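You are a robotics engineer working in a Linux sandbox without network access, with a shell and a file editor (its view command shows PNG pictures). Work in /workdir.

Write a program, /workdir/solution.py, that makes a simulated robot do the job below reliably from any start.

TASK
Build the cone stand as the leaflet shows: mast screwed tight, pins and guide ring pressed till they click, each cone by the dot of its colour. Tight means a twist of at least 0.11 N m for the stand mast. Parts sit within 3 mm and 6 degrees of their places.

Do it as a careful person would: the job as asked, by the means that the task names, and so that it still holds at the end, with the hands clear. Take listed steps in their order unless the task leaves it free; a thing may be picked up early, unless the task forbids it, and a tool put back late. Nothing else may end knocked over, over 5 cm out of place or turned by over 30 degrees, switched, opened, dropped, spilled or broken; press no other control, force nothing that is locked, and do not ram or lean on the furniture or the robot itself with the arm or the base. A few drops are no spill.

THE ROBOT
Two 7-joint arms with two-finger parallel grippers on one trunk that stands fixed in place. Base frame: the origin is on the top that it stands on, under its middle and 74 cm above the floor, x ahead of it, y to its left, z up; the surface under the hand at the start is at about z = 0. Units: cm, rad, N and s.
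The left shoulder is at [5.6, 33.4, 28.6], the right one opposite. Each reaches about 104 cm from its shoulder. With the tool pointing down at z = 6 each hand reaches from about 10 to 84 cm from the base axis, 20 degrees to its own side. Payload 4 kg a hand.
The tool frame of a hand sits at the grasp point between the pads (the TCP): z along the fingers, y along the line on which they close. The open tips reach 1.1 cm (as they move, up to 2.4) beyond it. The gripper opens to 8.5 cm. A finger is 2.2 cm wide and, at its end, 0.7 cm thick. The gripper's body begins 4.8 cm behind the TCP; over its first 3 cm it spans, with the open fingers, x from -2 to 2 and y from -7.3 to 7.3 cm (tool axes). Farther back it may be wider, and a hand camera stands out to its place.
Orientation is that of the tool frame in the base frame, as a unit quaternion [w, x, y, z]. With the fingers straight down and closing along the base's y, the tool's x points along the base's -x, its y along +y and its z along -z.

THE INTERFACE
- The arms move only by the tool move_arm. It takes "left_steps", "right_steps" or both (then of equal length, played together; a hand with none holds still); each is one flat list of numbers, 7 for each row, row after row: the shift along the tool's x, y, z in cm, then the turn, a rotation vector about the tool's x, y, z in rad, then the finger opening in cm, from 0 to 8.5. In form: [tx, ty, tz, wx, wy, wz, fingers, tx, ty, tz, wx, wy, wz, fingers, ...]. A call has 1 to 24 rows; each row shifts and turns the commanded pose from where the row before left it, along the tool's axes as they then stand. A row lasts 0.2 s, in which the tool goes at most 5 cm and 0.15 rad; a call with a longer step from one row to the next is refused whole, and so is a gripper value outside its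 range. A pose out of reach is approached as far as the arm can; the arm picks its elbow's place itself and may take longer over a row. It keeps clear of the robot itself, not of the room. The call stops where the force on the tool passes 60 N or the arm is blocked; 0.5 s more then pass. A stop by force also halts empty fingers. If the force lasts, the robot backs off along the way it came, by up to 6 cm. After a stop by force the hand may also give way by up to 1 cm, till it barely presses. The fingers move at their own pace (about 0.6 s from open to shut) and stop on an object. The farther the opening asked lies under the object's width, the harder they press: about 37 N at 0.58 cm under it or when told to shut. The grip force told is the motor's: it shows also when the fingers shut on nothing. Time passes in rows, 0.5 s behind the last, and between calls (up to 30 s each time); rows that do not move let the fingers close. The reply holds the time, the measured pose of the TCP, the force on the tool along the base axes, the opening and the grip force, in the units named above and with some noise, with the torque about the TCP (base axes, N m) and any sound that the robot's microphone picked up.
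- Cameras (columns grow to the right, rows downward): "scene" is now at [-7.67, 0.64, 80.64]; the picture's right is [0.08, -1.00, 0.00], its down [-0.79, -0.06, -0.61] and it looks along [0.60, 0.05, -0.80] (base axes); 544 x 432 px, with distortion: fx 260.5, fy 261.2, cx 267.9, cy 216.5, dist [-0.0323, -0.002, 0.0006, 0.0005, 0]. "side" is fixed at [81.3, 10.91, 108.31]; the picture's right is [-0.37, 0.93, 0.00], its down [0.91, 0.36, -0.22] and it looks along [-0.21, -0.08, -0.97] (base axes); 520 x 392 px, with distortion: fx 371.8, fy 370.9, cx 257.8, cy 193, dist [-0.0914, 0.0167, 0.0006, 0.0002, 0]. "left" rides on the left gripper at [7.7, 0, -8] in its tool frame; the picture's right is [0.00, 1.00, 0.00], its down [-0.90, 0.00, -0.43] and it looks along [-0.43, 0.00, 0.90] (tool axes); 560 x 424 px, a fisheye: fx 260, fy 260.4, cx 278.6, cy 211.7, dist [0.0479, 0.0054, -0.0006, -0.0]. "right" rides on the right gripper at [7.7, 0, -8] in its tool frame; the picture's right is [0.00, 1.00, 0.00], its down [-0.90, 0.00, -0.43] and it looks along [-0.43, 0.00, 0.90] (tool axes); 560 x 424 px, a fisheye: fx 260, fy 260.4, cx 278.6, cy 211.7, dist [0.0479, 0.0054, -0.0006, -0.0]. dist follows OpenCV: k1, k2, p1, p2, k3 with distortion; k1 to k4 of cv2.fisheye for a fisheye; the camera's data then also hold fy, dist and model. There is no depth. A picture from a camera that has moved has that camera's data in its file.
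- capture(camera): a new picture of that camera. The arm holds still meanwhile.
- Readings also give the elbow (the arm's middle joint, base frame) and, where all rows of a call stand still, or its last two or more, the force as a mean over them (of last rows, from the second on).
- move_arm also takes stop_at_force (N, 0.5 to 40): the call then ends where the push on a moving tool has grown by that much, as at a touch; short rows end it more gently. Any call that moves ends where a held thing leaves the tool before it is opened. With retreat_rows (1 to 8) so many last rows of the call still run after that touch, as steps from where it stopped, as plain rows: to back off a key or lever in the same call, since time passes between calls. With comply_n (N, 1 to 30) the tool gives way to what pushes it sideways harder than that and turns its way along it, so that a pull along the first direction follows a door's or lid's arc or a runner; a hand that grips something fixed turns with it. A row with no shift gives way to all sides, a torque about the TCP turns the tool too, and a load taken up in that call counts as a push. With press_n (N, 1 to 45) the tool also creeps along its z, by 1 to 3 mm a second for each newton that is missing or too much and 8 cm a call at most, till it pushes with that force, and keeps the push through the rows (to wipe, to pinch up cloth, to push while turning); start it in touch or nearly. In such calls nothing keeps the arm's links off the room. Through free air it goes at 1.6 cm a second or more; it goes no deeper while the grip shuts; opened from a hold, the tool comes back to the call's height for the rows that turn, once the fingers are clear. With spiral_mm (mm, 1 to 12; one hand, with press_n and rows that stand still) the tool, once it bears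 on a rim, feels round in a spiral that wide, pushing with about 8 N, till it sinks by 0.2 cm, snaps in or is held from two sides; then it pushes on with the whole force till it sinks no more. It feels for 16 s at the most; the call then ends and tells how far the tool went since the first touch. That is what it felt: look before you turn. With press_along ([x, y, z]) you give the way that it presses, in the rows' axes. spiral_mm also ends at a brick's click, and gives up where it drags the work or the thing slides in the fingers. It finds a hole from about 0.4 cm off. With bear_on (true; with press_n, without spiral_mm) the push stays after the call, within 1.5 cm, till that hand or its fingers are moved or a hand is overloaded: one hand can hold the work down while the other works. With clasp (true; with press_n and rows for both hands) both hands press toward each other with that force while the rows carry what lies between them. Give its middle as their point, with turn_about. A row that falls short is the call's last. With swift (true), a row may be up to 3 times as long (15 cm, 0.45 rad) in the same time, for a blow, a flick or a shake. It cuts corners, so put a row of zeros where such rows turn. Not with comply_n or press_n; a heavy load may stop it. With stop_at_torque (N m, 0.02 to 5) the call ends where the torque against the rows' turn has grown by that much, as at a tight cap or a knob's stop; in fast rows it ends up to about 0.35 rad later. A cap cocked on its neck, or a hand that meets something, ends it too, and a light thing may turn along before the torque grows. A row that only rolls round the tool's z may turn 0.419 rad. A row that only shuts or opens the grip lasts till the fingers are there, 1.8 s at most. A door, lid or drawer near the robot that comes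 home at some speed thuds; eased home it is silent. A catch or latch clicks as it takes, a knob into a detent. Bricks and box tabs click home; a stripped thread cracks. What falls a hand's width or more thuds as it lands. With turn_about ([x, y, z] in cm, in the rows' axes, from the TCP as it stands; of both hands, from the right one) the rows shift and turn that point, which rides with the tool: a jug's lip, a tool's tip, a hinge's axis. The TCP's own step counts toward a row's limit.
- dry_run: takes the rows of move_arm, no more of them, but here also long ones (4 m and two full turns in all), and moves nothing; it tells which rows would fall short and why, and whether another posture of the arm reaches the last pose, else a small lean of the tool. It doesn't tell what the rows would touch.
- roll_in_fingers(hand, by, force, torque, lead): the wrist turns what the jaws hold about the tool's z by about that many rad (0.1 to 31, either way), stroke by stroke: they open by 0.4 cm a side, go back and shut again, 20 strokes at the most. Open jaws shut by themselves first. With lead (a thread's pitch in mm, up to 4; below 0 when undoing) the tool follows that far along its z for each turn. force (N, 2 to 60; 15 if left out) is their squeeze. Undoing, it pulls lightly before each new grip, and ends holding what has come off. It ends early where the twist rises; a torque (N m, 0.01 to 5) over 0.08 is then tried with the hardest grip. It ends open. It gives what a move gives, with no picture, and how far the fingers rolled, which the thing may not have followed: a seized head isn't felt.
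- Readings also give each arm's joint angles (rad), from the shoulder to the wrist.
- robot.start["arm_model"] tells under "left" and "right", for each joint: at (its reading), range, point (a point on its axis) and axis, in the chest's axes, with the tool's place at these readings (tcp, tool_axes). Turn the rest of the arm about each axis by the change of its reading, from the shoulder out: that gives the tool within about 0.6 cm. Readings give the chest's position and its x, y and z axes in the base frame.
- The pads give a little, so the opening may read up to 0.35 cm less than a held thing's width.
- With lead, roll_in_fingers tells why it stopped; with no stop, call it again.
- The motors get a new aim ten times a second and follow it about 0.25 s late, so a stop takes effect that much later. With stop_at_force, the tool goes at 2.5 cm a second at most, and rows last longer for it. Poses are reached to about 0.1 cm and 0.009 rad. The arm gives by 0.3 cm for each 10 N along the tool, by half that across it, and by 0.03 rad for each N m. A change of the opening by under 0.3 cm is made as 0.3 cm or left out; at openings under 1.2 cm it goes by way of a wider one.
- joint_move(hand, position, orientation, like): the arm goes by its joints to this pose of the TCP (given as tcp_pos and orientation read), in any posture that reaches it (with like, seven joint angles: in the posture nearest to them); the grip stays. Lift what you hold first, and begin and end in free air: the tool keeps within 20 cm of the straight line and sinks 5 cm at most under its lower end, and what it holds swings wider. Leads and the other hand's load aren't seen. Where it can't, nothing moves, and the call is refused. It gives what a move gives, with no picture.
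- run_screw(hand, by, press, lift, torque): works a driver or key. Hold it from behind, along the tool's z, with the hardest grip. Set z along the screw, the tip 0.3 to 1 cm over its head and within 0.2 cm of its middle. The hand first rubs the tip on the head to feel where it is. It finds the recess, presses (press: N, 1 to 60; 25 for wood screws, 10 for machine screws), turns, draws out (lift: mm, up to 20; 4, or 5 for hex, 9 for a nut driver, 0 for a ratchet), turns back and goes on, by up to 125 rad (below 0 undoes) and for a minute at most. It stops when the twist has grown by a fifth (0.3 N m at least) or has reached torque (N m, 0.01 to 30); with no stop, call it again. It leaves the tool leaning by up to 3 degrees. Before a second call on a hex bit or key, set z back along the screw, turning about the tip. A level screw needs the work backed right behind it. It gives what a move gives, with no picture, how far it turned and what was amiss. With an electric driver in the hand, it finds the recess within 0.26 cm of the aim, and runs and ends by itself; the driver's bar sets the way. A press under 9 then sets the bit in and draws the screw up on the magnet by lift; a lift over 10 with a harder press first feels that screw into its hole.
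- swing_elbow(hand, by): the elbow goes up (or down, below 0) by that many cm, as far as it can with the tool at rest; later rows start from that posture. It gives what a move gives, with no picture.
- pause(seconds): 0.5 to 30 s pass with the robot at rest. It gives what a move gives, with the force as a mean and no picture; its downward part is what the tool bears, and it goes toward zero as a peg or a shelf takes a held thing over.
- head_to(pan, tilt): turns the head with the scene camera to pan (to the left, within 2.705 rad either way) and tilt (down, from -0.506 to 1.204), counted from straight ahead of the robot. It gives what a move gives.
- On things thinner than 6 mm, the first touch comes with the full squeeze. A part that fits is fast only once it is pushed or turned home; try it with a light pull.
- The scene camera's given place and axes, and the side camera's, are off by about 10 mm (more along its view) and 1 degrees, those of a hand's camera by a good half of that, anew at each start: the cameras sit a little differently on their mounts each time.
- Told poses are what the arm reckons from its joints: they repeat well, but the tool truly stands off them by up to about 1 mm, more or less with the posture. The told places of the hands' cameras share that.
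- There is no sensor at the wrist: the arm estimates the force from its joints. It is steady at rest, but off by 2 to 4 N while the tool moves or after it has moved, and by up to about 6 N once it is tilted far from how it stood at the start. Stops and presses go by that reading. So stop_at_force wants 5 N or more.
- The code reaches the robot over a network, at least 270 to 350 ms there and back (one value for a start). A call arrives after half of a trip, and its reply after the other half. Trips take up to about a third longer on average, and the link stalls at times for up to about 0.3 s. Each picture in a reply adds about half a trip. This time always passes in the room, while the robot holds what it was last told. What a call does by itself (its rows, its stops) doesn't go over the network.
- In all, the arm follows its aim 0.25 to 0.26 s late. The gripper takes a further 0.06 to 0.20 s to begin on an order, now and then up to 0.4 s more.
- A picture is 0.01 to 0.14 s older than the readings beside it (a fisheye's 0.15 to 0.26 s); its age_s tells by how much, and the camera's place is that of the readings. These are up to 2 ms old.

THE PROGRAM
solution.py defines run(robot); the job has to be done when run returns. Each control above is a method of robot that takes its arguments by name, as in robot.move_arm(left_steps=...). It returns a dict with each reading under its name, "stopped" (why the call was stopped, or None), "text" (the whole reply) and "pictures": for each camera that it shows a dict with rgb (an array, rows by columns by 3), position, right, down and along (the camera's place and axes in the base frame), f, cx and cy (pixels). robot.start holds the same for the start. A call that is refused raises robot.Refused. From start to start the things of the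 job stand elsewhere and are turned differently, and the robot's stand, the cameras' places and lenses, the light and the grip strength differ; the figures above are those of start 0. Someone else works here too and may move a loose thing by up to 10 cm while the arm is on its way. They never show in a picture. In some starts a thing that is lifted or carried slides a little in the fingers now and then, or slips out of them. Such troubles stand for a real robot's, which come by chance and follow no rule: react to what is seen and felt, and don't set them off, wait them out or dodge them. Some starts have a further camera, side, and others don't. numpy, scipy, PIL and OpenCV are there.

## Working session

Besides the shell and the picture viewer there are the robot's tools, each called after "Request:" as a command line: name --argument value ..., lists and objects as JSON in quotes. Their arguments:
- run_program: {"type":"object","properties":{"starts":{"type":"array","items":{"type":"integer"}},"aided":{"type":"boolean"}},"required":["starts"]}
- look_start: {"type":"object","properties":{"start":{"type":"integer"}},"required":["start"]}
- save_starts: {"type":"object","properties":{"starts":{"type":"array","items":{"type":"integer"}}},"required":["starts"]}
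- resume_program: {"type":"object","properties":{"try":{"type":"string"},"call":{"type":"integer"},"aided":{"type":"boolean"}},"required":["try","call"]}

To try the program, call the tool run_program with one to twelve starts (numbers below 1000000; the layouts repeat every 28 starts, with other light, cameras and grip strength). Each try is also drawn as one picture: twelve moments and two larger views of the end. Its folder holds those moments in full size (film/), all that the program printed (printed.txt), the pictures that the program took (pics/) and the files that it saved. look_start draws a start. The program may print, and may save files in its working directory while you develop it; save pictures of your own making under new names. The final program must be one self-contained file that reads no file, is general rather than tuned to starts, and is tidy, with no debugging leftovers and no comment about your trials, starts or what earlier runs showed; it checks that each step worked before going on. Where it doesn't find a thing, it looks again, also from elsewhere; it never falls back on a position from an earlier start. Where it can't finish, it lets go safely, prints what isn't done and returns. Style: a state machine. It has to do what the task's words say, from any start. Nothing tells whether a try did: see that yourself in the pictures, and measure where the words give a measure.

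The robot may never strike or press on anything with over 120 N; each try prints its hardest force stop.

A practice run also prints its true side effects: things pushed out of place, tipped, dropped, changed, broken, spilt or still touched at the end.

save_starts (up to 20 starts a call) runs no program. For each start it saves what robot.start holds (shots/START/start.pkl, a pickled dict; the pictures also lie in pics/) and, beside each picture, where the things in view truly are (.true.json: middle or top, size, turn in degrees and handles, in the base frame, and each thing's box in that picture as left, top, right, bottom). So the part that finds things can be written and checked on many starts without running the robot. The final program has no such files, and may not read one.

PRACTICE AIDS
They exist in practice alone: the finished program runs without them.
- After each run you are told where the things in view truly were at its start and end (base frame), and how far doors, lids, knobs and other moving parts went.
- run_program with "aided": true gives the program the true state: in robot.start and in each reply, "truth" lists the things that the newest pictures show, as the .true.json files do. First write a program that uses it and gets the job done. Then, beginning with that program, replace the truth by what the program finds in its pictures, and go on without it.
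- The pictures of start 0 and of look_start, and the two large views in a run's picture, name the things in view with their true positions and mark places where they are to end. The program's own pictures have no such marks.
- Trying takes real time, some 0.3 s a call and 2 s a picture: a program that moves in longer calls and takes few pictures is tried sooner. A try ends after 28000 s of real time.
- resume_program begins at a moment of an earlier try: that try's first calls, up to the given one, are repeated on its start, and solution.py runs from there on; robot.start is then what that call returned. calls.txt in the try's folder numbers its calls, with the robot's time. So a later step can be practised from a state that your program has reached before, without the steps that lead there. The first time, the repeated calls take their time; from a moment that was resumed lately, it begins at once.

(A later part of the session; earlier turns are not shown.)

Request:
run_program --starts '[108,112,116,120,121,122,123,124,125,126]' --aided true

```text
start 108: the program ran to its end; ended at 1598 s after 836 calls; force stops 0; side effects: none; picture: runs/024_start108/film.png
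truly, at the start (base frame, cm): cone stand base middle [47.5, 13.0, 1.7], turned 90.0 degrees; cone holder middle [62.5, -24.9, 2.6], turned 19.0 degrees; red rayon cone middle [44.5, -10.4, 5.5], turned 42.0 degrees; cone holder middle [59.8, -18.1, 2.6], turned 1.0 degrees; yellow rayon cone middle [53.9, -26.6, 5.5], turned -164.0 degrees; cone holder middle [59.7, -10.5, 2.6], turned 1.0 degrees; green rayon cone middle [52.8, -1.9, 5.5], turned 91.0 degrees; cone holder middle [59.6, -2.9, 2.6], turned 1.0 degrees; blue rayon cone middle [51.2, -19.1, 5.5], turned 130.0 degrees; spool pin middle [55.0, 52.2, 5.2], turned 4.0 degrees; spool pin middle [50.8, 51.9, 5.2], turned 4.0 degrees; spool pin middle [46.6, 51.6, 5.2], turned 4.0 degrees; spool pin middle [42.4, 51.4, 5.2], turned 4.0 degrees; stand mast middle [61.8, 41.3, 2.1], turned -176.0 degrees; guide ring middle [47.8, 36.6, 1.8], turned 174.0 degrees; cone stand leaflet middle [21.6, 1.8, 13.3], turned 75.0 degrees
truly, at the end (base frame, cm): cone stand base middle [46.7, 13.0, 1.7], turned 89.0 degrees; cone holder middle [41.8, 18.2, 4.2], turned 138.0 degrees; red rayon cone middle [51.5, 7.8, 7.4], turned 143.0 degrees; cone holder middle [41.7, 8.2, 4.2], turned 140.0 degrees; yellow rayon cone middle [51.7, 18.0, 7.4], turned -45.0 degrees; cone holder middle [51.6, 7.9, 4.2], turned -91.0 degrees; green rayon cone middle [41.8, 18.1, 7.4], turned -30.0 degrees; cone holder middle [51.8, 17.9, 4.2], turned 88.0 degrees; blue rayon cone middle [41.7, 8.1, 7.4], turned -156.0 degrees; spool pin middle [51.6, 7.9, 5.0], turned -80.0 degrees; spool pin middle [41.8, 18.2, 5.0], turned 94.0 degrees; spool pin middle [41.6, 8.2, 5.0], turned -13.0 degrees; spool pin middle [51.8, 17.9, 5.0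], turned 3.0 degrees; stand mast middle [46.7, 13.0, 12.9], turned -11.0 degrees; guide ring middle [46.7, 13.0, 23.6], turned 179.0 degrees; pink daisy t-shirt middle [30.4, -41.3, 3.2], its own corners (two of the hem, then the upper outer ends) [[30.0, -33.4, 0.1], [30.8, -40.6, 0.1], [20.6, -46.2, 0.1], [38.1, -35.8, 0.1]], the middle of its top edge [28.2, -49.7, 0.5], 21% lying open
562s [258] enter: the pin does not go in
628s [285] verify: the pin is not home
757s heard snap in insert
886s [435] choose: no pin is found within reach
1227s heard thud in carry
1227s [638] carry: the yellow cone has left the fingers
1598s [836] The cone stand is built.

start 112: the program ran to its end; ended at 1315 s after 631 calls; force stops 0; side effects: none; picture: runs/024_start112/film.png
truly, at the start (base frame, cm): cone stand base middle [60.1, 3.2, 1.7], turned 160.0 degrees; cone holder middle [60.1, -38.5, 2.6], turned 1.0 degrees; red rayon cone middle [49.3, -23.4, 5.5], turned 1.0 degrees; cone holder middle [63.2, -32.6, 2.6], turned -176.0 degrees; yellow rayon cone middle [49.6, -39.0, 5.5], turned 1.0 degrees; cone holder middle [55.1, -30.0, 2.6], turned 36.0 degrees; green rayon cone middle [49.2, -15.6, 5.5], turned 1.0 degrees; cone holder middle [58.5, -16.9, 2.6], turned 168.0 degrees; blue rayon cone middle [44.8, -30.7, 5.5], turned -144.0 degrees; spool pin middle [56.5, 42.5, 5.2], turned 0.0 degrees; spool pin middle [52.3, 42.5, 5.2], turned 0.0 degrees; spool pin middle [48.1, 42.5, 5.2], turned 0.0 degrees; spool pin middle [43.9, 42.5, 5.2], turned 0.0 degrees; stand mast middle [62.6, 31.1, 2.1], turned -180.0 degrees; guide ring middle [50.0, 27.5, 1.8], turned 0.0 degrees; stand parts tray middle [53.5, 32.0, 1.0], turned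 90.0 degrees
truly, at the end (base frame, cm): cone stand base middle [56.2, 1.8, 1.7], turned 159.0 degrees; cone holder middle [59.0, -4.7, 4.2], turned -65.0 degrees; red rayon cone middle [62.5, 4.7, 7.4], turned -29.0 degrees; cone holder middle [53.3, 8.3, 4.2], turned -77.0 degrees; yellow rayon cone middle [53.4, 8.4, 7.4], turned 175.0 degrees; cone holder middle [49.7, -1.0, 4.2], turned -105.0 degrees; green rayon cone middle [49.8, -1.0, 7.4], turned 144.0 degrees; cone holder middle [62.7, 4.7, 4.2], turned 97.0 degrees; blue rayon cone middle [59.0, -4.6, 7.4], turned -78.0 degrees; spool pin middle [62.7, 4.7, 5.0], turned -25.0 degrees; spool pin middle [49.8, -1.0, 5.0], turned -21.0 degrees; spool pin middle [53.4, 8.3, 5.0], turned 68.0 degrees; spool pin middle [59.1, -4.6, 5.0], turned -21.0 degrees; stand mast middle [56.2, 1.8, 12.9], turned -15.0 degrees; guide ring middle [56.2, 1.8, 23.6], turned 69.0 degrees; pink daisy t-shirt middle [30.4, -51.3, 3.2], its own corners (two of the hem, then the upper outer ends) [[30.0, -43.4, 0.1], [30.8, -50.6, 0.1], [20.6, -56.2, 0.1], [38.1, -45.8, 0.1]], the middle of its top edge [28.2, -59.7, 0.5], 21% lying open
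271s [161] steady: the base is not under the free hand
988s [468] grasp: the left arm was stopped: stopped in row 5 (left hand): the held thing left the tool; the commanded pose is now the measured one
1314s [631] The cone stand is built.

start 116: the program ran to its end; ended at 1243 s after 613 calls; force stops 0; side effects: none; picture: runs/024_start116/film.png
truly, at the start (base frame, cm): cone stand base middle [47.6, 3.6, 1.7], turned 89.0 degrees; cone holder middle [61.7, -38.6, 2.6], turned 91.0 degrees; red rayon cone middle [49.8, -21.7, 5.5], turned -6.0 degrees; cone holder middle [55.8, -29.9, 2.6], turned 178.0 degrees; yellow rayon cone middle [44.1, -36.0, 5.5], turned 175.0 degrees; cone holder middle [60.3, -23.0, 2.6], turned -6.0 degrees; green rayon cone middle [50.7, -14.0, 5.5], turned -6.0 degrees; cone holder middle [57.1, -15.2, 2.6], turned 67.0 degrees; blue rayon cone middle [49.0, -29.5, 5.5], turned -6.0 degrees; spool pin middle [56.1, 43.1, 5.2], turned -6.0 degrees; spool pin middle [52.0, 43.5, 5.2], turned -6.0 degrees; spool pin middle [47.8, 44.0, 5.2], turned -6.0 degrees; spool pin middle [43.6, 44.4, 5.2], turned -6.0 degrees; stand mast middle [61.0, 31.1, 2.1], turned 174.0 degrees; guide ring middle [46.8, 30.6, 1.8], turned 142.0 degrees; stand parts tray middle [52.0, 33.0, 1.0], turned 84.0 degrees
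truly, at the end (base frame, cm): cone stand base middle [53.7, 4.8, 1.7], turned 86.0 degrees; cone holder middle [59.0, 9.5, 4.2], turned -160.0 degrees; red rayon cone middle [58.3, -0.6, 7.4], turned -103.0 degrees; cone holder middle [49.0, 10.1, 4.2], turned -73.0 degrees; yellow rayon cone middle [58.9, 9.4, 7.4], turned 156.0 degrees; cone holder middle [58.4, -0.6, 4.2], turned 50.0 degrees; green rayon cone middle [49.1, 10.1, 7.4], turned 157.0 degrees; cone holder middle [48.4, 0.1, 4.2], turned 4.0 degrees; blue rayon cone middle [48.4, 0.2, 7.4], turned 166.0 degrees; spool pin middle [48.3, 0.1, 5.0], turned -35.0 degrees; spool pin middle [49.0, 10.1, 5.0], turned 78.0 degrees; spool pin middle [59.0, 9.4, 5.0], turned -12.0 degrees; spool pin middle [58.3, -0.6, 5.0], turned -42.0 degrees; stand mast middle [53.7, 4.8, 12.9], turned -12.0 degrees; guide ring middle [53.7, 4.8, 23.6], turned 177.0 degrees; pink daisy t-shirt middle [30.4, -51.3, 3.2], its own corners (two of the hem, then the upper outer ends) [[30.0, -43.4, 0.1], [30.8, -50.6, 0.1], [20.6, -56.2, 0.1], [38.1, -45.8, 0.1]], the middle of its top edge [28.2, -59.7, 0.5], 21% lying open
257s [158] steady: the base is not under the free hand
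538s heard snap in insert
600s heard snap in insert
1243s [613] The cone stand is built.

start 120: the program ran to its end; ended at 1232 s after 614 calls; force stops 0; side effects: none; picture: runs/024_start120/film.png
truly, at the start (base frame, cm): cone stand base middle [49.1, -2.2, 1.7], turned 33.0 degrees; cone holder middle [22.9, -37.4, 2.6], turned -16.0 degrees; red rayon cone middle [25.5, -16.0, 5.5], turned -45.0 degrees; cone holder middle [27.4, -28.9, 2.6], turned -45.0 degrees; yellow rayon cone middle [16.2, -30.5, 5.5], turned 67.0 degrees; cone holder middle [30.9, -22.7, 2.6], turned 8.0 degrees; green rayon cone middle [31.0, -10.5, 5.5], turned -45.0 degrees; cone holder middle [37.4, -16.3, 2.6], turned -18.0 degrees; blue rayon cone middle [18.9, -18.6, 5.5], turned -128.0 degrees; spool pin middle [78.9, 24.4, 5.2], turned -50.0 degrees; spool pin middle [76.2, 27.7, 5.2], turned -50.0 degrees; spool pin middle [73.5, 30.9, 5.2], turned -50.0 degrees; spool pin middle [70.8, 34.1, 5.2], turned -50.0 degrees; stand mast middle [74.1, 12.5, 2.1], turned 130.0 degrees; guide ring middle [64.7, 21.5, 1.8], turned -121.0 degrees; cone stand leaflet middle [32.3, 30.7, 13.3], turned 36.0 degrees
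truly, at the end (base frame, cm): cone stand base middle [49.0, -2.0, 1.7], turned 33.0 degrees; cone holder middle [42.0, -0.6, 4.2], turned 97.0 degrees; red rayon cone middle [47.6, -9.0, 7.4], turned 152.0 degrees; cone holder middle [47.4, -8.9, 4.2], turned 57.0 degrees; yellow rayon cone middle [55.9, -3.7, 7.4], turned 85.0 degrees; cone holder middle [50.4, 4.8, 4.2], turned 83.0 degrees; green rayon cone middle [50.3, 4.9, 7.4], turned 139.0 degrees; cone holder middle [55.9, -3.6, 4.2], turned 0.0 degrees; blue rayon cone middle [42.0, -0.6, 7.4], turned -110.0 degrees; spool pin middle [42.1, -0.5, 5.0], turned -93.0 degrees; spool pin middle [47.5, -8.9, 5.0], turned 44.0 degrees; spool pin middle [50.4, 4.9, 5.0], turned -134.0 degrees; spool pin middle [55.9, -3.5, 5.0], turned -63.0 degrees; stand mast middle [49.0, -2.0, 12.9], turned 9.0 degrees; guide ring middle [49.0, -2.0, 23.6], turned -148.0 degrees; cone stand leaflet middle [32.3, 30.7, 13.3], turned 36.0 degrees
759s [360] carry: the holder has left the fingers
1232s [614] The cone stand is built.

start 121: the program ran to its end; ended at 1150 s after 567 calls; force stops 0; side effects: none; picture: runs/024_start121/film.png
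truly, at the start (base frame, cm): cone stand base middle [49.6, 4.4, 1.7], turned 94.0 degrees; cone holder middle [55.3, -35.9, 2.6], turned -14.0 degrees; red rayon cone middle [47.3, -20.4, 5.5], turned 1.0 degrees; cone holder middle [59.9, -28.5, 2.6], turned 98.0 degrees; yellow rayon cone middle [44.4, -34.9, 5.5], turned 89.0 degrees; cone holder middle [57.8, -20.3, 2.6], turned 1.0 degrees; green rayon cone middle [50.6, -11.2, 5.5], turned -179.0 degrees; cone holder middle [57.7, -12.7, 2.6], turned 1.0 degrees; blue rayon cone middle [47.5, -28.2, 5.5], turned 1.0 degrees; spool pin middle [56.2, 43.3, 5.2], turned -5.0 degrees; spool pin middle [52.0, 43.7, 5.2], turned -5.0 degrees; spool pin middle [47.9, 44.0, 5.2], turned -5.0 degrees; spool pin middle [43.7, 44.4, 5.2], turned -5.0 degrees; stand mast middle [61.4, 31.5, 2.1], turned 175.0 degrees; guide ring middle [47.6, 28.4, 1.8], turned 130.0 degrees; stand parts tray middle [52.4, 33.1, 1.0], turned 85.0 degrees
truly, at the end (base frame, cm): cone stand base middle [49.5, 4.5, 1.7], turned 94.0 degrees; cone holder middle [54.9, -0.1, 4.2], turned 21.0 degrees; red rayon cone middle [54.8, -0.2, 7.4], turned -84.0 degrees; cone holder middle [54.1, 9.9, 4.2], turned 42.0 degrees; yellow rayon cone middle [54.1, 9.8, 7.4], turned 124.0 degrees; cone holder middle [44.1, 9.0, 4.2], turned 140.0 degrees; green rayon cone middle [44.1, 9.0, 7.4], turned -10.0 degrees; cone holder middle [44.8, -0.9, 4.2], turned -100.0 degrees; blue rayon cone middle [44.9, -1.0, 7.4], turned 95.0 degrees; spool pin middle [44.1, 9.1, 5.0], turned 74.0 degrees; spool pin middle [44.9, -0.9, 5.0], turned -1.0 degrees; spool pin middle [54.8, -0.1, 5.0], turned -91.0 degrees; spool pin middle [54.1, 9.8, 5.0],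 turned -1.0 degrees; stand mast middle [49.5, 4.5, 12.9], turned -20.0 degrees; guide ring middle [49.5, 4.5, 23.6], turned 95.0 degrees; pink daisy t-shirt middle [30.4, -51.3, 3.2], its own corners (two of the hem, then the upper outer ends) [[30.0, -43.4, 0.1], [30.8, -50.6, 0.1], [20.6, -56.2, 0.1], [38.1, -45.8, 0.1]], the middle of its top edge [28.2, -59.7, 0.5], 21% lying open
1150s [567] The cone stand is built.

start 122: the program ran to its end; ended at 1221 s after 587 calls; force stops 0; side effects: none; picture: runs/024_start122/film.png
truly, at the start (base frame, cm): cone stand base middle [51.9, 5.1, 1.7], turned 91.0 degrees; cone holder middle [56.7, -39.6, 2.6], turned -14.0 degrees; red rayon cone middle [44.6, -21.7, 5.5], turned -59.0 degrees; cone holder middle [62.1, -31.5, 2.6], turned 108.0 degrees; yellow rayon cone middle [49.0, -38.0, 5.5], turned 0.0 degrees; cone holder middle [58.9, -23.8, 2.6], turned 20.0 degrees; green rayon cone middle [49.1, -14.6, 5.5], turned 0.0 degrees; cone holder middle [59.0, -13.6, 2.6], turned -128.0 degrees; blue rayon cone middle [52.0, -29.2, 5.5], turned -9.0 degrees; spool pin middle [56.5, 42.5, 5.2], turned 0.0 degrees; spool pin middle [52.3, 42.5, 5.2], turned 0.0 degrees; spool pin middle [48.1, 42.5, 5.2], turned 0.0 degrees; spool pin middle [43.9, 42.5, 5.2], turned 0.0 degrees; stand mast middle [62.6, 31.1, 2.1], turned -180.0 degrees; guide ring middle [50.0, 27.5, 1.8], turned 0.0 degrees; stand parts tray middle [53.5, 32.0, 1.0], turned 90.0 degrees
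truly, at the end (base frame, cm): cone stand base middle [51.7, 5.2, 1.7], turned 90.0 degrees; cone holder middle [46.8, 0.2, 4.2], turned -75.0 degrees; red rayon cone middle [56.7, 0.3, 7.4], turned -134.0 degrees; cone holder middle [56.7, 0.2, 4.2], turned 167.0 degrees; yellow rayon cone middle [56.7, 10.2, 7.4], turned 105.0 degrees; cone holder middle [46.7, 10.3, 4.2], turned 95.0 degrees; green rayon cone middle [46.7, 10.4, 7.4], turned 75.0 degrees; cone holder middle [56.7, 10.2, 4.2], turned -10.0 degrees; blue rayon cone middle [46.8, 0.2, 7.4], turned 170.0 degrees; spool pin middle [46.7, 0.2, 5.0], turned 1.0 degrees; spool pin middle [46.7, 10.2, 5.0], turned 90.0 degrees; spool pin middle [56.7, 0.2, 5.0], turned 0.0 degrees; spool pin middle [56.7, 10.3, 5.0], turned 0.0 degrees; stand mast middle [51.7, 5.2, 12.9], turned -23.0 degrees; guide ring middle [51.7, 5.2, 23.6], turned 1.0 degrees; pink daisy t-shirt middle [30.4, -51.3, 3.2], its own corners (two of the hem, then the upper outer ends) [[30.0, -43.4, 0.1], [30.8, -50.6, 0.1], [20.6, -56.2, 0.1], [38.1, -45.8, 0.1]], the middle of its top edge [28.2, -59.7, 0.5], 21% lying open
648s heard snap in insert
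1221s [587] The cone stand is built.

start 123: the program ran to its end; ended at 1236 s after 616 calls; force stops 0; side effects: none; picture: runs/024_start123/film.png
truly, at the start (base frame, cm): cone stand base middle [53.2, 3.4, 1.7], turned 2.0 degrees; cone holder middle [58.8, -37.9, 2.6], turned 1.0 degrees; red rayon cone middle [44.6, -21.7, 5.5], turned 166.0 degrees; cone holder middle [58.7, -30.3, 2.6], turned 1.0 degrees; yellow rayon cone middle [48.3, -38.3, 5.5], turned 1.0 degrees; cone holder middle [61.6, -21.0, 2.6], turned 170.0 degrees; green rayon cone middle [48.0, -14.9, 5.5], turned 1.0 degrees; cone holder middle [56.4, -14.6, 2.6], turned -83.0 degrees; blue rayon cone middle [45.1, -30.7, 5.5], turned 105.0 degrees; spool pin middle [56.1, 43.2, 5.2], turned -2.0 degrees; spool pin middle [51.9, 43.4, 5.2], turned -2.0 degrees; spool pin middle [47.7, 43.5, 5.2], turned -2.0 degrees; spool pin middle [43.5, 43.7, 5.2], turned -2.0 degrees; stand mast middle [61.7, 31.6, 2.1], turned 178.0 degrees; guide ring middle [49.0, 28.5, 1.8], turned -2.0 degrees; stand parts tray middle [52.7, 32.8, 1.0], turned 88.0 degrees
truly, at the end (base frame, cm): cone stand base middle [52.9, 3.6, 1.7], turned 2.0 degrees; cone holder middle [47.8, 8.4, 4.2], turned 122.0 degrees; red rayon cone middle [48.1, -1.5, 7.4], turned -27.0 degrees; cone holder middle [58.0, -1.3, 4.2], turned 92.0 degrees; yellow rayon cone middle [57.9, -1.3, 7.4], turned 165.0 degrees; cone holder middle [57.8, 8.7, 4.2], turned -37.0 degrees; green rayon cone middle [57.8, 8.7, 7.4], turned 118.0 degrees; cone holder middle [48.1, -1.6, 4.2], turned -141.0 degrees; blue rayon cone middle [47.9, 8.4, 7.4], turned -73.0 degrees; spool pin middle [47.8,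 8.4, 5.0], turned 89.0 degrees; spool pin middle [48.1, -1.6, 5.0], turned -19.0 degrees; spool pin middle [57.8, 8.7, 5.0], turned -17.0 degrees; spool pin middle [58.1, -1.3, 5.0], turned -120.0 degrees; stand mast middle [52.9, 3.6, 12.9], turned -22.0 degrees; guide ring middle [52.9, 3.6, 23.6], turned 2.0 degrees; pink daisy t-shirt middle [30.4, -51.3, 3.2], its own corners (two of the hem, then the upper outer ends) [[30.0, -43.4, 0.1], [30.8, -50.6, 0.1], [20.6, -56.2, 0.1], [38.1, -45.8, 0.1]], the middle of its top edge [28.2, -59.7, 0.5], 21% lying open
504s [232] enter: the pin does not go in
1236s [616] The cone stand is built.

start 124: the program ran to its end; ended at 1163 s after 576 calls; force stops 0; side effects: none; picture: runs/024_start124/film.png
truly, at the start (base frame, cm): cone stand base middle [52.8, -7.6, 1.7], turned -82.0 degrees; cone holder middle [58.9, -48.8, 2.6], turned 1.0 degrees; red rayon cone middle [43.7, -33.0, 5.5], turned 155.0 degrees; cone holder middle [62.2, -41.0, 2.6], turned 146.0 degrees; yellow rayon cone middle [48.4, -49.3, 5.5], turned 1.0 degrees; cone holder middle [53.9, -34.4, 2.6], turned 178.0 degrees; green rayon cone middle [48.0, -25.9, 5.5], turned 1.0 degrees; cone holder middle [58.6, -24.7, 2.6], turned 12.0 degrees; blue rayon cone middle [48.3, -41.5, 5.5], turned 1.0 degrees; spool pin middle [55.7, 32.7, 5.2], turned -2.0 degrees; spool pin middle [51.5, 32.9, 5.2], turned -2.0 degrees; spool pin middle [47.3, 33.0, 5.2], turned -2.0 degrees; spool pin middle [43.1, 33.1, 5.2], turned -2.0 degrees; stand mast middle [61.4, 21.2, 2.1], turned 178.0 degrees; guide ring middle [46.9, 15.5, 1.8], turned 131.0 degrees; stand parts tray middle [52.4, 22.3, 1.0], turned 88.0 degrees
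truly, at the end (base frame, cm): cone stand base middle [52.4, -7.3, 1.7], turned -82.0 degrees; cone holder middle [48.2, -13.0, 4.2], turned -53.0 degrees; red rayon cone middle [46.8, -3.1, 7.4], turned -16.0 degrees; cone holder middle [56.6, -1.6, 4.2], turned -102.0 degrees; yellow rayon cone middle [48.3, -12.9, 7.4], turned 40.0 degrees; cone holder middle [46.7, -3.1, 4.2], turned -150.0 degrees; green rayon cone middle [58.1, -11.4, 7.4], turned -141.0 degrees; cone holder middle [58.0, -11.5, 4.2], turned 46.0 degrees; blue rayon cone middle [56.6, -1.6, 7.4], turned -171.0 degrees; spool pin middle [56.6, -1.6, 5.0], turned -24.0 degrees; spool pin middle [58.1, -11.5, 5.0], turned 7.0 degrees; spool pin middle [46.7, -3.1, 5.0], turned -53.0 degrees; spool pin middle [48.2, -13.0, 5.0], turned -83.0 degrees; stand mast middle [52.4, -7.3, 12.9], turned -17.0 degrees; guide ring middle [52.4, -7.3, 23.6], turned -172.0 degrees; pink daisy t-shirt middle [30.4, -61.3, 3.2], its own corners (two of the hem, then the upper outer ends) [[30.0, -53.4, 0.1], [30.8, -60.6, 0.1], [20.6, -66.2, 0.1], [38.1, -55.8, 0.1]], the middle of its top edge [28.2, -69.7, 0.5], 21% lying open
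686s heard snap in insert
1162s [576] The cone stand is built.

start 125: the program ran to its end; ended at 1162 s after 568 calls; force stops 0; side effects: none; picture: runs/024_start125/film.png
truly, at the start (base frame, cm): cone stand base middle [47.9, 3.0, 1.7], turned 85.0 degrees; cone holder middle [60.5, -39.4, 2.6], turned -158.0 degrees; red rayon cone middle [44.4, -21.5, 5.5], turned -122.0 degrees; cone holder middle [59.5, -29.8, 2.6], turned 0.0 degrees; yellow rayon cone middle [49.2, -36.3, 5.5], turned 37.0 degrees; cone holder middle [59.5, -22.2, 2.6], turned 0.0 degrees; green rayon cone middle [51.8, -13.7, 5.5], turned -97.0 degrees; cone holder middle [60.3, -13.6, 2.6], turned 175.0 degrees; blue rayon cone middle [53.3, -24.5, 5.5], turned -172.0 degrees; spool pin middle [55.9, 42.3, 5.2], turned -5.0 degrees; spool pin middle [51.7, 42.7, 5.2], turned -5.0 degrees; spool pin middle [47.5, 43.1, 5.2], turned -5.0 degrees; spool pin middle [43.3, 43.4, 5.2], turned -5.0 degrees; stand mast middle [60.9, 30.5, 2.1], turned 175.0 degrees; guide ring middle [48.1, 28.0, 1.8], turned -5.0 degrees; stand parts tray middle [52.0, 32.1, 1.0], turned 85.0 degrees
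truly, at the end (base frame, cm): cone stand base middle [47.7, 3.2, 1.7], turned 85.0 degrees; cone holder middle [53.1, 7.6, 4.2], turned -14.0 degrees; red rayon cone middle [52.2, -2.3, 7.4], turned -127.0 degrees; cone holder middle [43.2, 8.6, 4.2], turned 159.0 degrees; yellow rayon cone middle [53.2, 7.6, 7.4], turned 137.0 degrees; cone holder middle [42.3, -1.4, 4.2], turned 137.0 degrees; green rayon cone middle [43.2, 8.7, 7.4], turned 63.0 degrees; cone holder middle [52.2, -2.3, 4.2], turned 139.0 degrees; blue rayon cone middle [42.3, -1.3, 7.4], turned -87.0 degrees; spool pin middle [42.3, -1.3, 5.0], turned -11.0 degrees; spool pin middle [43.2, 8.6, 5.0], turned 79.0 degrees; spool pin middle [53.2, 7.7, 5.0], turned -11.0 degrees; spool pin middle [52.3, -2.3, 5.0], turned -41.0 degrees; stand mast middle [47.7, 3.2, 12.9], turned -15.0 degrees; guide ring middle [47.7, 3.2, 23.6], turned -5.0 degrees; pink daisy t-shirt middle [30.4, -51.3, 3.2], its own corners (two of the hem, then the upper outer ends) [[30.0, -43.4, 0.1], [30.8, -50.6, 0.1], [20.6, -56.2, 0.1], [38.1, -45.8, 0.1]], the middle of its top edge [28.2, -59.7, 0.5], 21% lying open
610s heard snap in insert
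1162s [568] The cone stand is built.

start 126: the program ran to its end; ended at 1201 s after 591 calls; force stops 0; side effects: none; picture: runs/024_start126/film.png
truly, at the start (base frame, cm): cone stand base middle [51.6, 1.8, 1.7], turned 91.0 degrees; cone holder middle [45.2, -38.0, 2.6], turned 29.0 degrees; red rayon cone middle [49.0, -22.1, 5.5], turned 0.0 degrees; cone holder middle [59.5, -29.8, 2.6], turned 0.0 degrees; yellow rayon cone middle [52.8, -38.6, 5.5], turned -9.0 degrees; cone holder middle [60.8, -20.7, 2.6], turned -166.0 degrees; green rayon cone middle [47.5, -14.6, 5.5], turned 29.0 degrees; cone holder middle [59.5, -14.6, 2.6], turned 0.0 degrees; blue rayon cone middle [49.0, -29.9, 5.5], turned 0.0 degrees; spool pin middle [57.5, 42.5, 5.2], turned 5.0 degrees; spool pin middle [53.3, 42.2, 5.2], turned 5.0 degrees; spool pin middle [49.1, 41.8, 5.2], turned 5.0 degrees; spool pin middle [44.9, 41.5, 5.2], turned 5.0 degrees; stand mast middle [64.5, 31.7, 2.1], turned -175.0 degrees; guide ring middle [50.8, 29.5, 1.8], turned 127.0 degrees; stand parts tray middle [55.4, 31.8, 1.0], turned 95.0 degrees
truly, at the end (base frame, cm): cone stand base middle [51.5, 1.6, 1.7], turned 91.0 degrees; cone holder middle [46.6, -3.5, 4.2], turned -89.0 degrees; red rayon cone middle [56.5, -3.3, 7.4], turned -104.0 degrees; cone holder middle [56.4, 6.7, 4.2], turned 62.0 degrees; yellow rayon cone middle [56.3, 6.7, 7.4], turned 172.0 degrees; cone holder middle [46.4, 6.5, 4.2], turned -29.0 degrees; green rayon cone middle [46.4, 6.4, 7.4], turned -165.0 degrees; cone holder middle [56.6, -3.3, 4.2], turned 62.0 degrees; blue rayon cone middle [46.6, -3.5, 7.4], turned 91.0 degrees; spool pin middle [46.6, -3.5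, 5.0], turned 12.0 degrees; spool pin middle [46.4, 6.5, 5.0], turned 116.0 degrees; spool pin middle [56.4, 6.7, 5.0], turned 8.0 degrees; spool pin middle [56.6, -3.3, 5.0], turned -52.0 degrees; stand mast middle [51.5, 1.6, 12.9], turned -8.0 degrees; guide ring middle [51.5, 1.6, 23.6], turned 91.0 degrees; pink daisy t-shirt middle [30.4, -51.3, 3.2], its own corners (two of the hem, then the upper outer ends) [[30.0, -43.4, 0.1], [30.8, -50.6, 0.1], [20.6, -56.2, 0.1], [38.1, -45.8, 0.1]], the middle of its top edge [28.2, -59.7, 0.5], 21% lying open
691s [317] enter: the pin does not go in
1201s [591] The cone stand is built.
```

```bash
cd /workdir; awk '/choose pin/{n++} n>=2' runs/024_start108/dev.txt | sed -n '1,125p' | cut -c1-190 | grep -v -E 'cpu .* (align|enter|insert|click|release|carry|recover) $'
```

```text
   516s [235] cpu  1.3 choose pin at [55.0, 52.28, 5.15] left cost 1.7 lean 0 -> [52.51, 8.03, 0.6]
      fit_resting pin x1 share 0.86  moved [-0.0, 0.0, -0.0] [-0.0, -0.0, -0.0] ERR [0.0, 0.08, -0.05] tilt 0/0 was ERR [0.0, 0.08, -0.05] 
   522s [239] cpu  0.2 approach [55.0, 52.28, 5.15]
   533s [244] cpu  0.0 grasp op 0.8 in hand [-0.04, -0.01, 4.43] axis [-0.0, 0.002, -1.0] base [47.5, 13.01, 0.0] 0.1
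      fit_held pin x2 share 0.74  moved [-0.0, 0.02, 0.13] [0.1, 0.0, -0.0] ERR [0.07, 0.0, 0.05] tilt 0/0 was ERR [0.07, -0.01, -0.08] 
   551s [253] cpu  0.9 examine op 0.8 in hand [-0.06, -0.01, 4.3] axis [0.001, 0.002, -1.0] base [47.48, 13.02, 0.0] 0.1
      [254]     at [0.1, -0.05, 2.51] ax [-0.003, 0.001] F [2.2, 0.5, 2.9] op 0.8
      [255]     at [-0.0, -0.01, 2.49] ax [-0.003, 0.001] F [2.5, 0.6, 2.8] op 0.8
      [256]  {'stop_at_force': 6} touch  at [0.04, -0.01, 1.56] ax [-0.003, 0.001] F [2.3, -0.1, 4.1] op 0.8
      [257]  {'press_n': 12}   at [0.04, -0.0, 1.47] ax [-0.008, -0.004] F [2.0, -0.4, 11.4] op 0.8
      [258]  {'press_n': 5}   at [-0.01, 0.01, 1.51] ax [-0.006, -0.005] F [4.1, -0.5, 4.0] op 0.8
!! enter: the pin does not go in
      fit_held pin x2 share 0.74  moved [0.0, -0.03, 0.15] [-0.1, -0.0, -0.0] ERR [0.05, -0.01, 0.18] tilt 0/0 was ERR [0.05, 0.01, 0.03] 
   575s [265] cpu  1.0 examine op 0.8 in hand [-0.03, -0.01, 4.15] axis [-0.001, 0.002, -1.0] base [47.47, 13.04, 0.0] 0.2
      [266]     at [-0.07, -0.06, 2.39] ax [-0.002, -0.002] F [1.7, -0.5, 1.6] op 0.8
      [267]     at [0.04, 0.05, 2.49] ax [-0.002, -0.002] F [1.5, -0.8, 1.3] op 0.8
      [268]  {'stop_at_force': 6} touch  at [0.01, 0.01, 1.87] ax [-0.002, -0.002] F [1.9, -1.6, 1.5] op 0.8
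      [269]  {'press_n': 12}   at [-0.03, -0.02, 1.41] ax [-0.005, 0.001] F [0.9, -1.4, 8.5] op 0.8
      [270]  {'press_n': 9, 'spiral_mm': 3}   at [-0.76, 0.09, 1.23] ax [0.002, 0.016] F [0.3, -4.0, 8.7] op 0.8
      [271]  {'stop_at_force': 6} touch  at [-0.75, 0.08, 1.23] ax [-0.002, 0.012] F [1.5, 0.2, 1.2] op 0.8
      [272]  {'press_n': 16}   at [-0.74, 0.08, 1.23] ax [-0.006, 0.011] F [-1.2, 1.6, 17.0] op 0.8
      [273]  {'press_n': 24}   at [-0.72, 0.08, 1.17] ax [-0.01, 0.012] F [-1.5, 1.3, 25.2] op 0.8
      [274]  {'press_n': 31}  snap at [-0.75, 0.07, 0.78] ax [-0.013, 0.012] F [-0.2, 1.9, 31.1] op 0.8
      [275]  {'press_n': 16}   at [-0.75, 0.07, 0.78] ax [-0.009, 0.011] F [1.2, -0.7, 17.2] op 0.8
      fit base_in mast x1 share 0.00 moved [0.0, 0.0, 0.0] [0.0, 0.0, 0.0] ERR [0.77, -0.06, -0.0] tilt 0/0
      fit seated pin x1 share 0.33 moved [0.01, -0.03, -0.0] [-0.0, 0.0, 0.0] ERR [0.8, -0.17, -0.0] tilt 0/2
      fit base_in mast x1 share 0.55 moved [-0.35, -0.28, -0.0] [-0.0, 0.0, 0.0] ERR [0.42, -0.34, -0.0] tilt 0/0
      fit seated pin x2 share 0.76 moved [-0.8, -0.04, 0.13] [0.1, 1.0, 0.0] ERR [0.07, -0.2, 0.12] tilt 1/2
   628s [285] cpu  0.6 verify base [47.47, 13.04, 0.0] 0.2
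!! verify: the pin is not home
   708s [346] cpu  4.9 survey 14: red  [44.6, -10.4, 5.5] | yell [53.9, -26.6, 5.6] | gree [52.9, -1.9, 5.6] | blue [51.1, -19.1, 5.6] | guid [47.8, 36.7, 1.7] | pin [46.6, 51.7, 5.0] | pin 
   708s [346] cpu  5.9 choose pin at [50.82, 52.02, 5.13] left cost 1.8 lean 0 -> [42.45, 18.02, 0.6]
      fit_resting pin x1 share 0.82  moved [-0.01, -0.04, -0.0] [-0.0, -0.0, 0.0] ERR [0.01, 0.08, -0.07] tilt 0/0 was ERR [0.02, 0.12, -0.07] 
   722s [350] cpu  0.2 approach [50.81, 51.98, 5.13]
   733s [356] cpu  0.0 grasp op 0.8 in hand [-0.03, -0.02, 4.41] axis [0.002, 0.004, -1.0] base [47.47, 13.04, 0.0] 0.2
      fit_held pin x2 share 0.68  moved [0.01, -0.03, 0.07] [-0.1, -0.0, -0.0] ERR [0.01, -0.01, 0.04] tilt 0/0 was ERR [0.01, 0.01, -0.04] 
   751s [365] cpu  0.9 examine op 0.8 in hand [-0.06, -0.01, 4.33] axis [0.004, 0.003, -1.0] base [46.82, 13.11, 0.0] -0.8
      [366]     at [0.03, 0.01, 2.43] ax [0.001, -0.002] F [1.9, 0.5, 2.2] op 0.8
      [367]  {'stop_at_force': 6}   at [-0.02, -0.01, 1.2] ax [-0.001, -0.0] F [1.0, 0.0, 6.6] op 0.8
      [368]  {'stop_at_force': 6} touch snap at [-0.08, 0.01, 0.82] ax [0.002, -0.0] F [2.5, -0.3, -1.4] op 0.8
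      [369]  {'press_n': 16}   at [-0.05, 0.01, 0.63] ax [-0.002, 0.001] F [-1.2, 2.2, 17.3] op 0.8
      fit seated pin x1 share 0.93 moved [0.01, 0.0, -0.0] [0.0, 0.0, -0.0] ERR [0.05, 0.03, -0.0] tilt 0/0
   766s [374] cpu  0.1 verify base [46.77, 13.16, 0.0] -0.9
   766s [374] cpu  4.1 choose pin at [46.6, 51.75, 4.99] left cost 1.3 lean 0 -> [41.7, 8.23, 0.6]
      fit_resting pin x1 share 0.93  moved [0.0, 0.03, -0.0] [0.0, -0.0, -0.0] ERR [-0.0, 0.18, -0.21] tilt 0/0 was ERR [-0.0, 0.15, -0.21] 
   778s [378] cpu  0.2 approach [46.6, 51.78, 4.99]
   788s [382] cpu  0.0 grasp op 0.8 in hand [0.03, 0.0, 4.45] axis [-0.003, -0.0, -1.0] base [46.77, 13.16, 0.0] -0.9
      fit_held pin x2 share 0.72  moved [-0.0, -0.02, 0.19] [-0.0, 0.0, 0.0] ERR [0.08, 0.05, -0.06] tilt 0/0 was ERR [0.08, 0.07, -0.25] 
   807s [391] cpu  0.9 examine op 0.77 in hand [0.06, 0.0, 4.26] axis [-0.003, -0.0, -1.0] base [46.77, 13.16, 0.0] -0.8
      [392]     at [0.0, 0.04, 2.51] ax [0.002, 0.002] F [1.4, -0.8, 1.3] op 0.77
      [393]  {'stop_at_force': 6} touch  at [0.07, 0.02, 1.69] ax [0.003, 0.003] F [0.4, -0.4, 2.3] op 0.77
      [394]  {'press_n': 12}   at [-0.01, 0.1, 1.11] ax [-0.004, -0.004] F [1.3, 0.8, 10.9] op 0.77
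      [395]  {'stop_at_force': 6} touch  at [-0.03, 0.15, 0.93] ax [-0.005, -0.003] F [-0.3, 1.0, 2.4] op 0.77
      [396]  {'press_n': 16}   at [-0.03, 0.15, 0.93] ax [-0.005, 0.0] F [-1.3, 2.3, 17.2] op 0.77
      [397]  {'press_n': 24}  snap at [-0.07, 0.12, 0.58] ax [-0.004, 0.002] F [-1.1, 2.3, 26.2] op 0.77
      [398]  {'press_n': 16}   at [-0.06, 0.13, 0.58] ax [-0.005, 0.0] F [0.5, 2.3, 17.7] op 0.77
      fit seated pin x1 share 0.93 moved [-0.01, 0.0, -0.0] [0.1, -0.2, -0.0] ERR [0.02, -0.01, -0.0] tilt 0/0
   828s [403] cpu  0.2 verify base [46.73, 13.2, 0.0] -1.0
   828s [403] cpu  2.7 choose green cone at [52.88, -1.85, 5.64] left cost 0.0 lean 0 -> [51.64, 8.12, 0.6] SET [33.0, -25.0, 10.18]
      fit_resting green cone x1 share 0.63  moved [0.05, -0.05, -0.0] [-0.0, -0.0, -0.0] ERR [0.13, -0.01, 0.13] tilt 0/0 was ERR [0.08, 0.05, 0.14] 
   837s [407] cpu  0.2 approach [52.93, -1.91, 5.63]
   845s [411] cpu  0.0 grasp op 3.68 in hand [-0.05, 0.02, 8.79] axis [0.006, -0.003, -1.0] base [46.73, 13.2, 0.0] -1.0
      [415]  {'stop_at_force': 6} touch  
   859s [417] cpu  0.7 set_aside 
   886s [435] cpu  2.2 survey 14: red  [44.5, -10.4, 5.5] | yell [53.9, -26.6, 5.6] | blue [51.1, -19.1, 5.6] | guid [47.8, 36.7, 1.7] | hold [62.5, -24.9, 2.6] | hold [59.8, -18.1, 2.6] | h
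   886s [435] cpu  2.0 choose green cone at [52.93, -1.91, 5.63] left cost 0.0 lean 0 -> [51.64, 8.12, 0.6] SET [33.0, -25.0, 10.18]
!! choose: no pin is found within reach
   962s [493] cpu  4.1 survey 14: red  [44.6, -10.4, 5.5] | yell [53.9, -26.6, 5.5] | blue [51.2, -19.1, 5.5] | guid [47.8, 36.7, 1.6] | hold [62.5, -24.9, 2.5] | hold [59.9, -18.0, 2.6] | h
   962s [493] cpu  1.0 choose pin at [51.62, 8.12, 4.84] left cost 3.2 lean 0 -> [51.64, 8.12, 0.6]
      fit_resting pin x1 share 0.89  moved [0.01, 0.13, -0.0] [0.0, -0.0, 0.0] ERR [0.03, 0.15, -0.16] tilt 0/0 was ERR [0.02, 0.02, -0.16] 
   974s [497] cpu  1.0 approach [51.63, 8.25, 4.84]
   982s [501] cpu  0.0 grasp op 0.8 in hand [-0.01, -0.0, 4.44] axis [-0.0, 0.0, -1.0] base [46.73, 13.2, 0.0] -1.0
      [502]     at [-0.01, 0.14, 0.44] ax [0.001, -0.004] F [1.6, 1.8, 4.9] op 0.8
      [503]     at [-0.01, 0.14, 0.44] ax [0.003, -0.006] F [1.1, 3.4, 5.6] op 0.8
      [504]     at [-0.02, 0.13, 0.44] ax [0.006, -0.011] F [0.4, 6.0, 6.3] op 0.8
      [505]     at [0.0, -0.04, 0.44] ax [0.006, -0.011] F [0.5, 5.9, 6.3] op 0.8
      [506]  {'stop_at_force': 6}   at [0.0, -0.06, 0.44] ax [0.006, -0.008] F [-0.1, 6.0, 8.2] op 0.8
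      [507]  {'press_n': 16}   at [0.01, -0.05, 0.44] ax [0.001, -0.01] F [-1.3, 7.4, 16.7] op 0.8
      [508]  {'press_n': 24}   at [0.02, -0.06, 0.42] ax [-0.003, -0.006] F [-2.4, 7.7, 26.7] op 0.8
      [509]  {'press_n': 31}   at [0.02, -0.06, 0.42] ax [-0.003, -0.006] F [-2.4, 8.5, 31.7] op 0.8
      [510]  {'press_n': 38}   at [0.02, -0.12, 0.14] ax [-0.007, -0.001] F [-3.5, 8.5, 40.2] op 0.8
      [511]  {'press_n': 45}   at [0.01, -0.14, 0.12] ax [-0.006, 0.0] F [-4.4, 8.9, 49.2] op 0.8
      [512]  {'stop_at_force': 10}   at [0.02, -0.14, 0.1] ax [-0.009, -0.0] F [-5.5, 10.5, 57.7] op 0.8
      [513]  {'press_n': 16}   at [0.02, -0.14, 0.1] ax [-0.004, -0.001] F [0.8, 5.5, 16.3] op 0.8
      fit seated pin x2 share 0.87 moved [0.01, 0.04, -0.01] [0.7, 0.2, -0.0] ERR [0.05, 0.05, -0.01] tilt 1/1
  1021s [523] cpu  0.6 verify base [46.74, 13.07, 0.0] -1.3
  1021s [523] cpu  1.0 choose holder at [59.62, -2.86, 2.57] left cost 0.8 lean 0 -> [51.86, 17.96, 2.1]
      fit_resting holder x1 share 0.64  moved [-0.02, 0.03, -0.01] [0.0, 0.0, -0.0] ERR [0.01, 0.07, -0.03] tilt 0/0 was ERR [0.02, 0.04, -0.03] 
  1026s [527] cpu  0.2 approach [59.61, -2.83, 2.57]
  1034s [532] cpu  0.0 grasp op 2.37 in hand [0.02, 0.0, 4.29] axis [0.003, -0.0, -1.0] base [46.74, 13.07, 0.0] -1.3
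      fit_held holder x1 share 0.84  moved [-0.01, -0.0, 0.0] [-0.0, 0.0, 0.0] ERR [-0.02, 0.03, -0.07] tilt 0/1 was ERR [-0.01, 0.03, -0.07] 
  1040s [536] cpu  0.5 examine op 2.37 in hand [0.01, 0.0, 4.29] axis [0.003, -0.0, -1.0] base [46.78, 13.03, 0.0] -1.3
      [537]     at [-0.0, 0.01, 10.14] ax [-0.001, 0.0] F [2.1, -0.1, 2.1] op 2.37
      [538]  {'stop_at_force': 6}   at [0.01, 0.02, 8.54] ax [-0.001, 0.0] F [2.0, 0.3, 2.7] op 2.37
      [539]  {'stop_at_force': 6}   at [0.03, -0.04, 2.06] ax [-0.001, 0.0] F [-0.4, 1.1, 6.9] op 2.37
```

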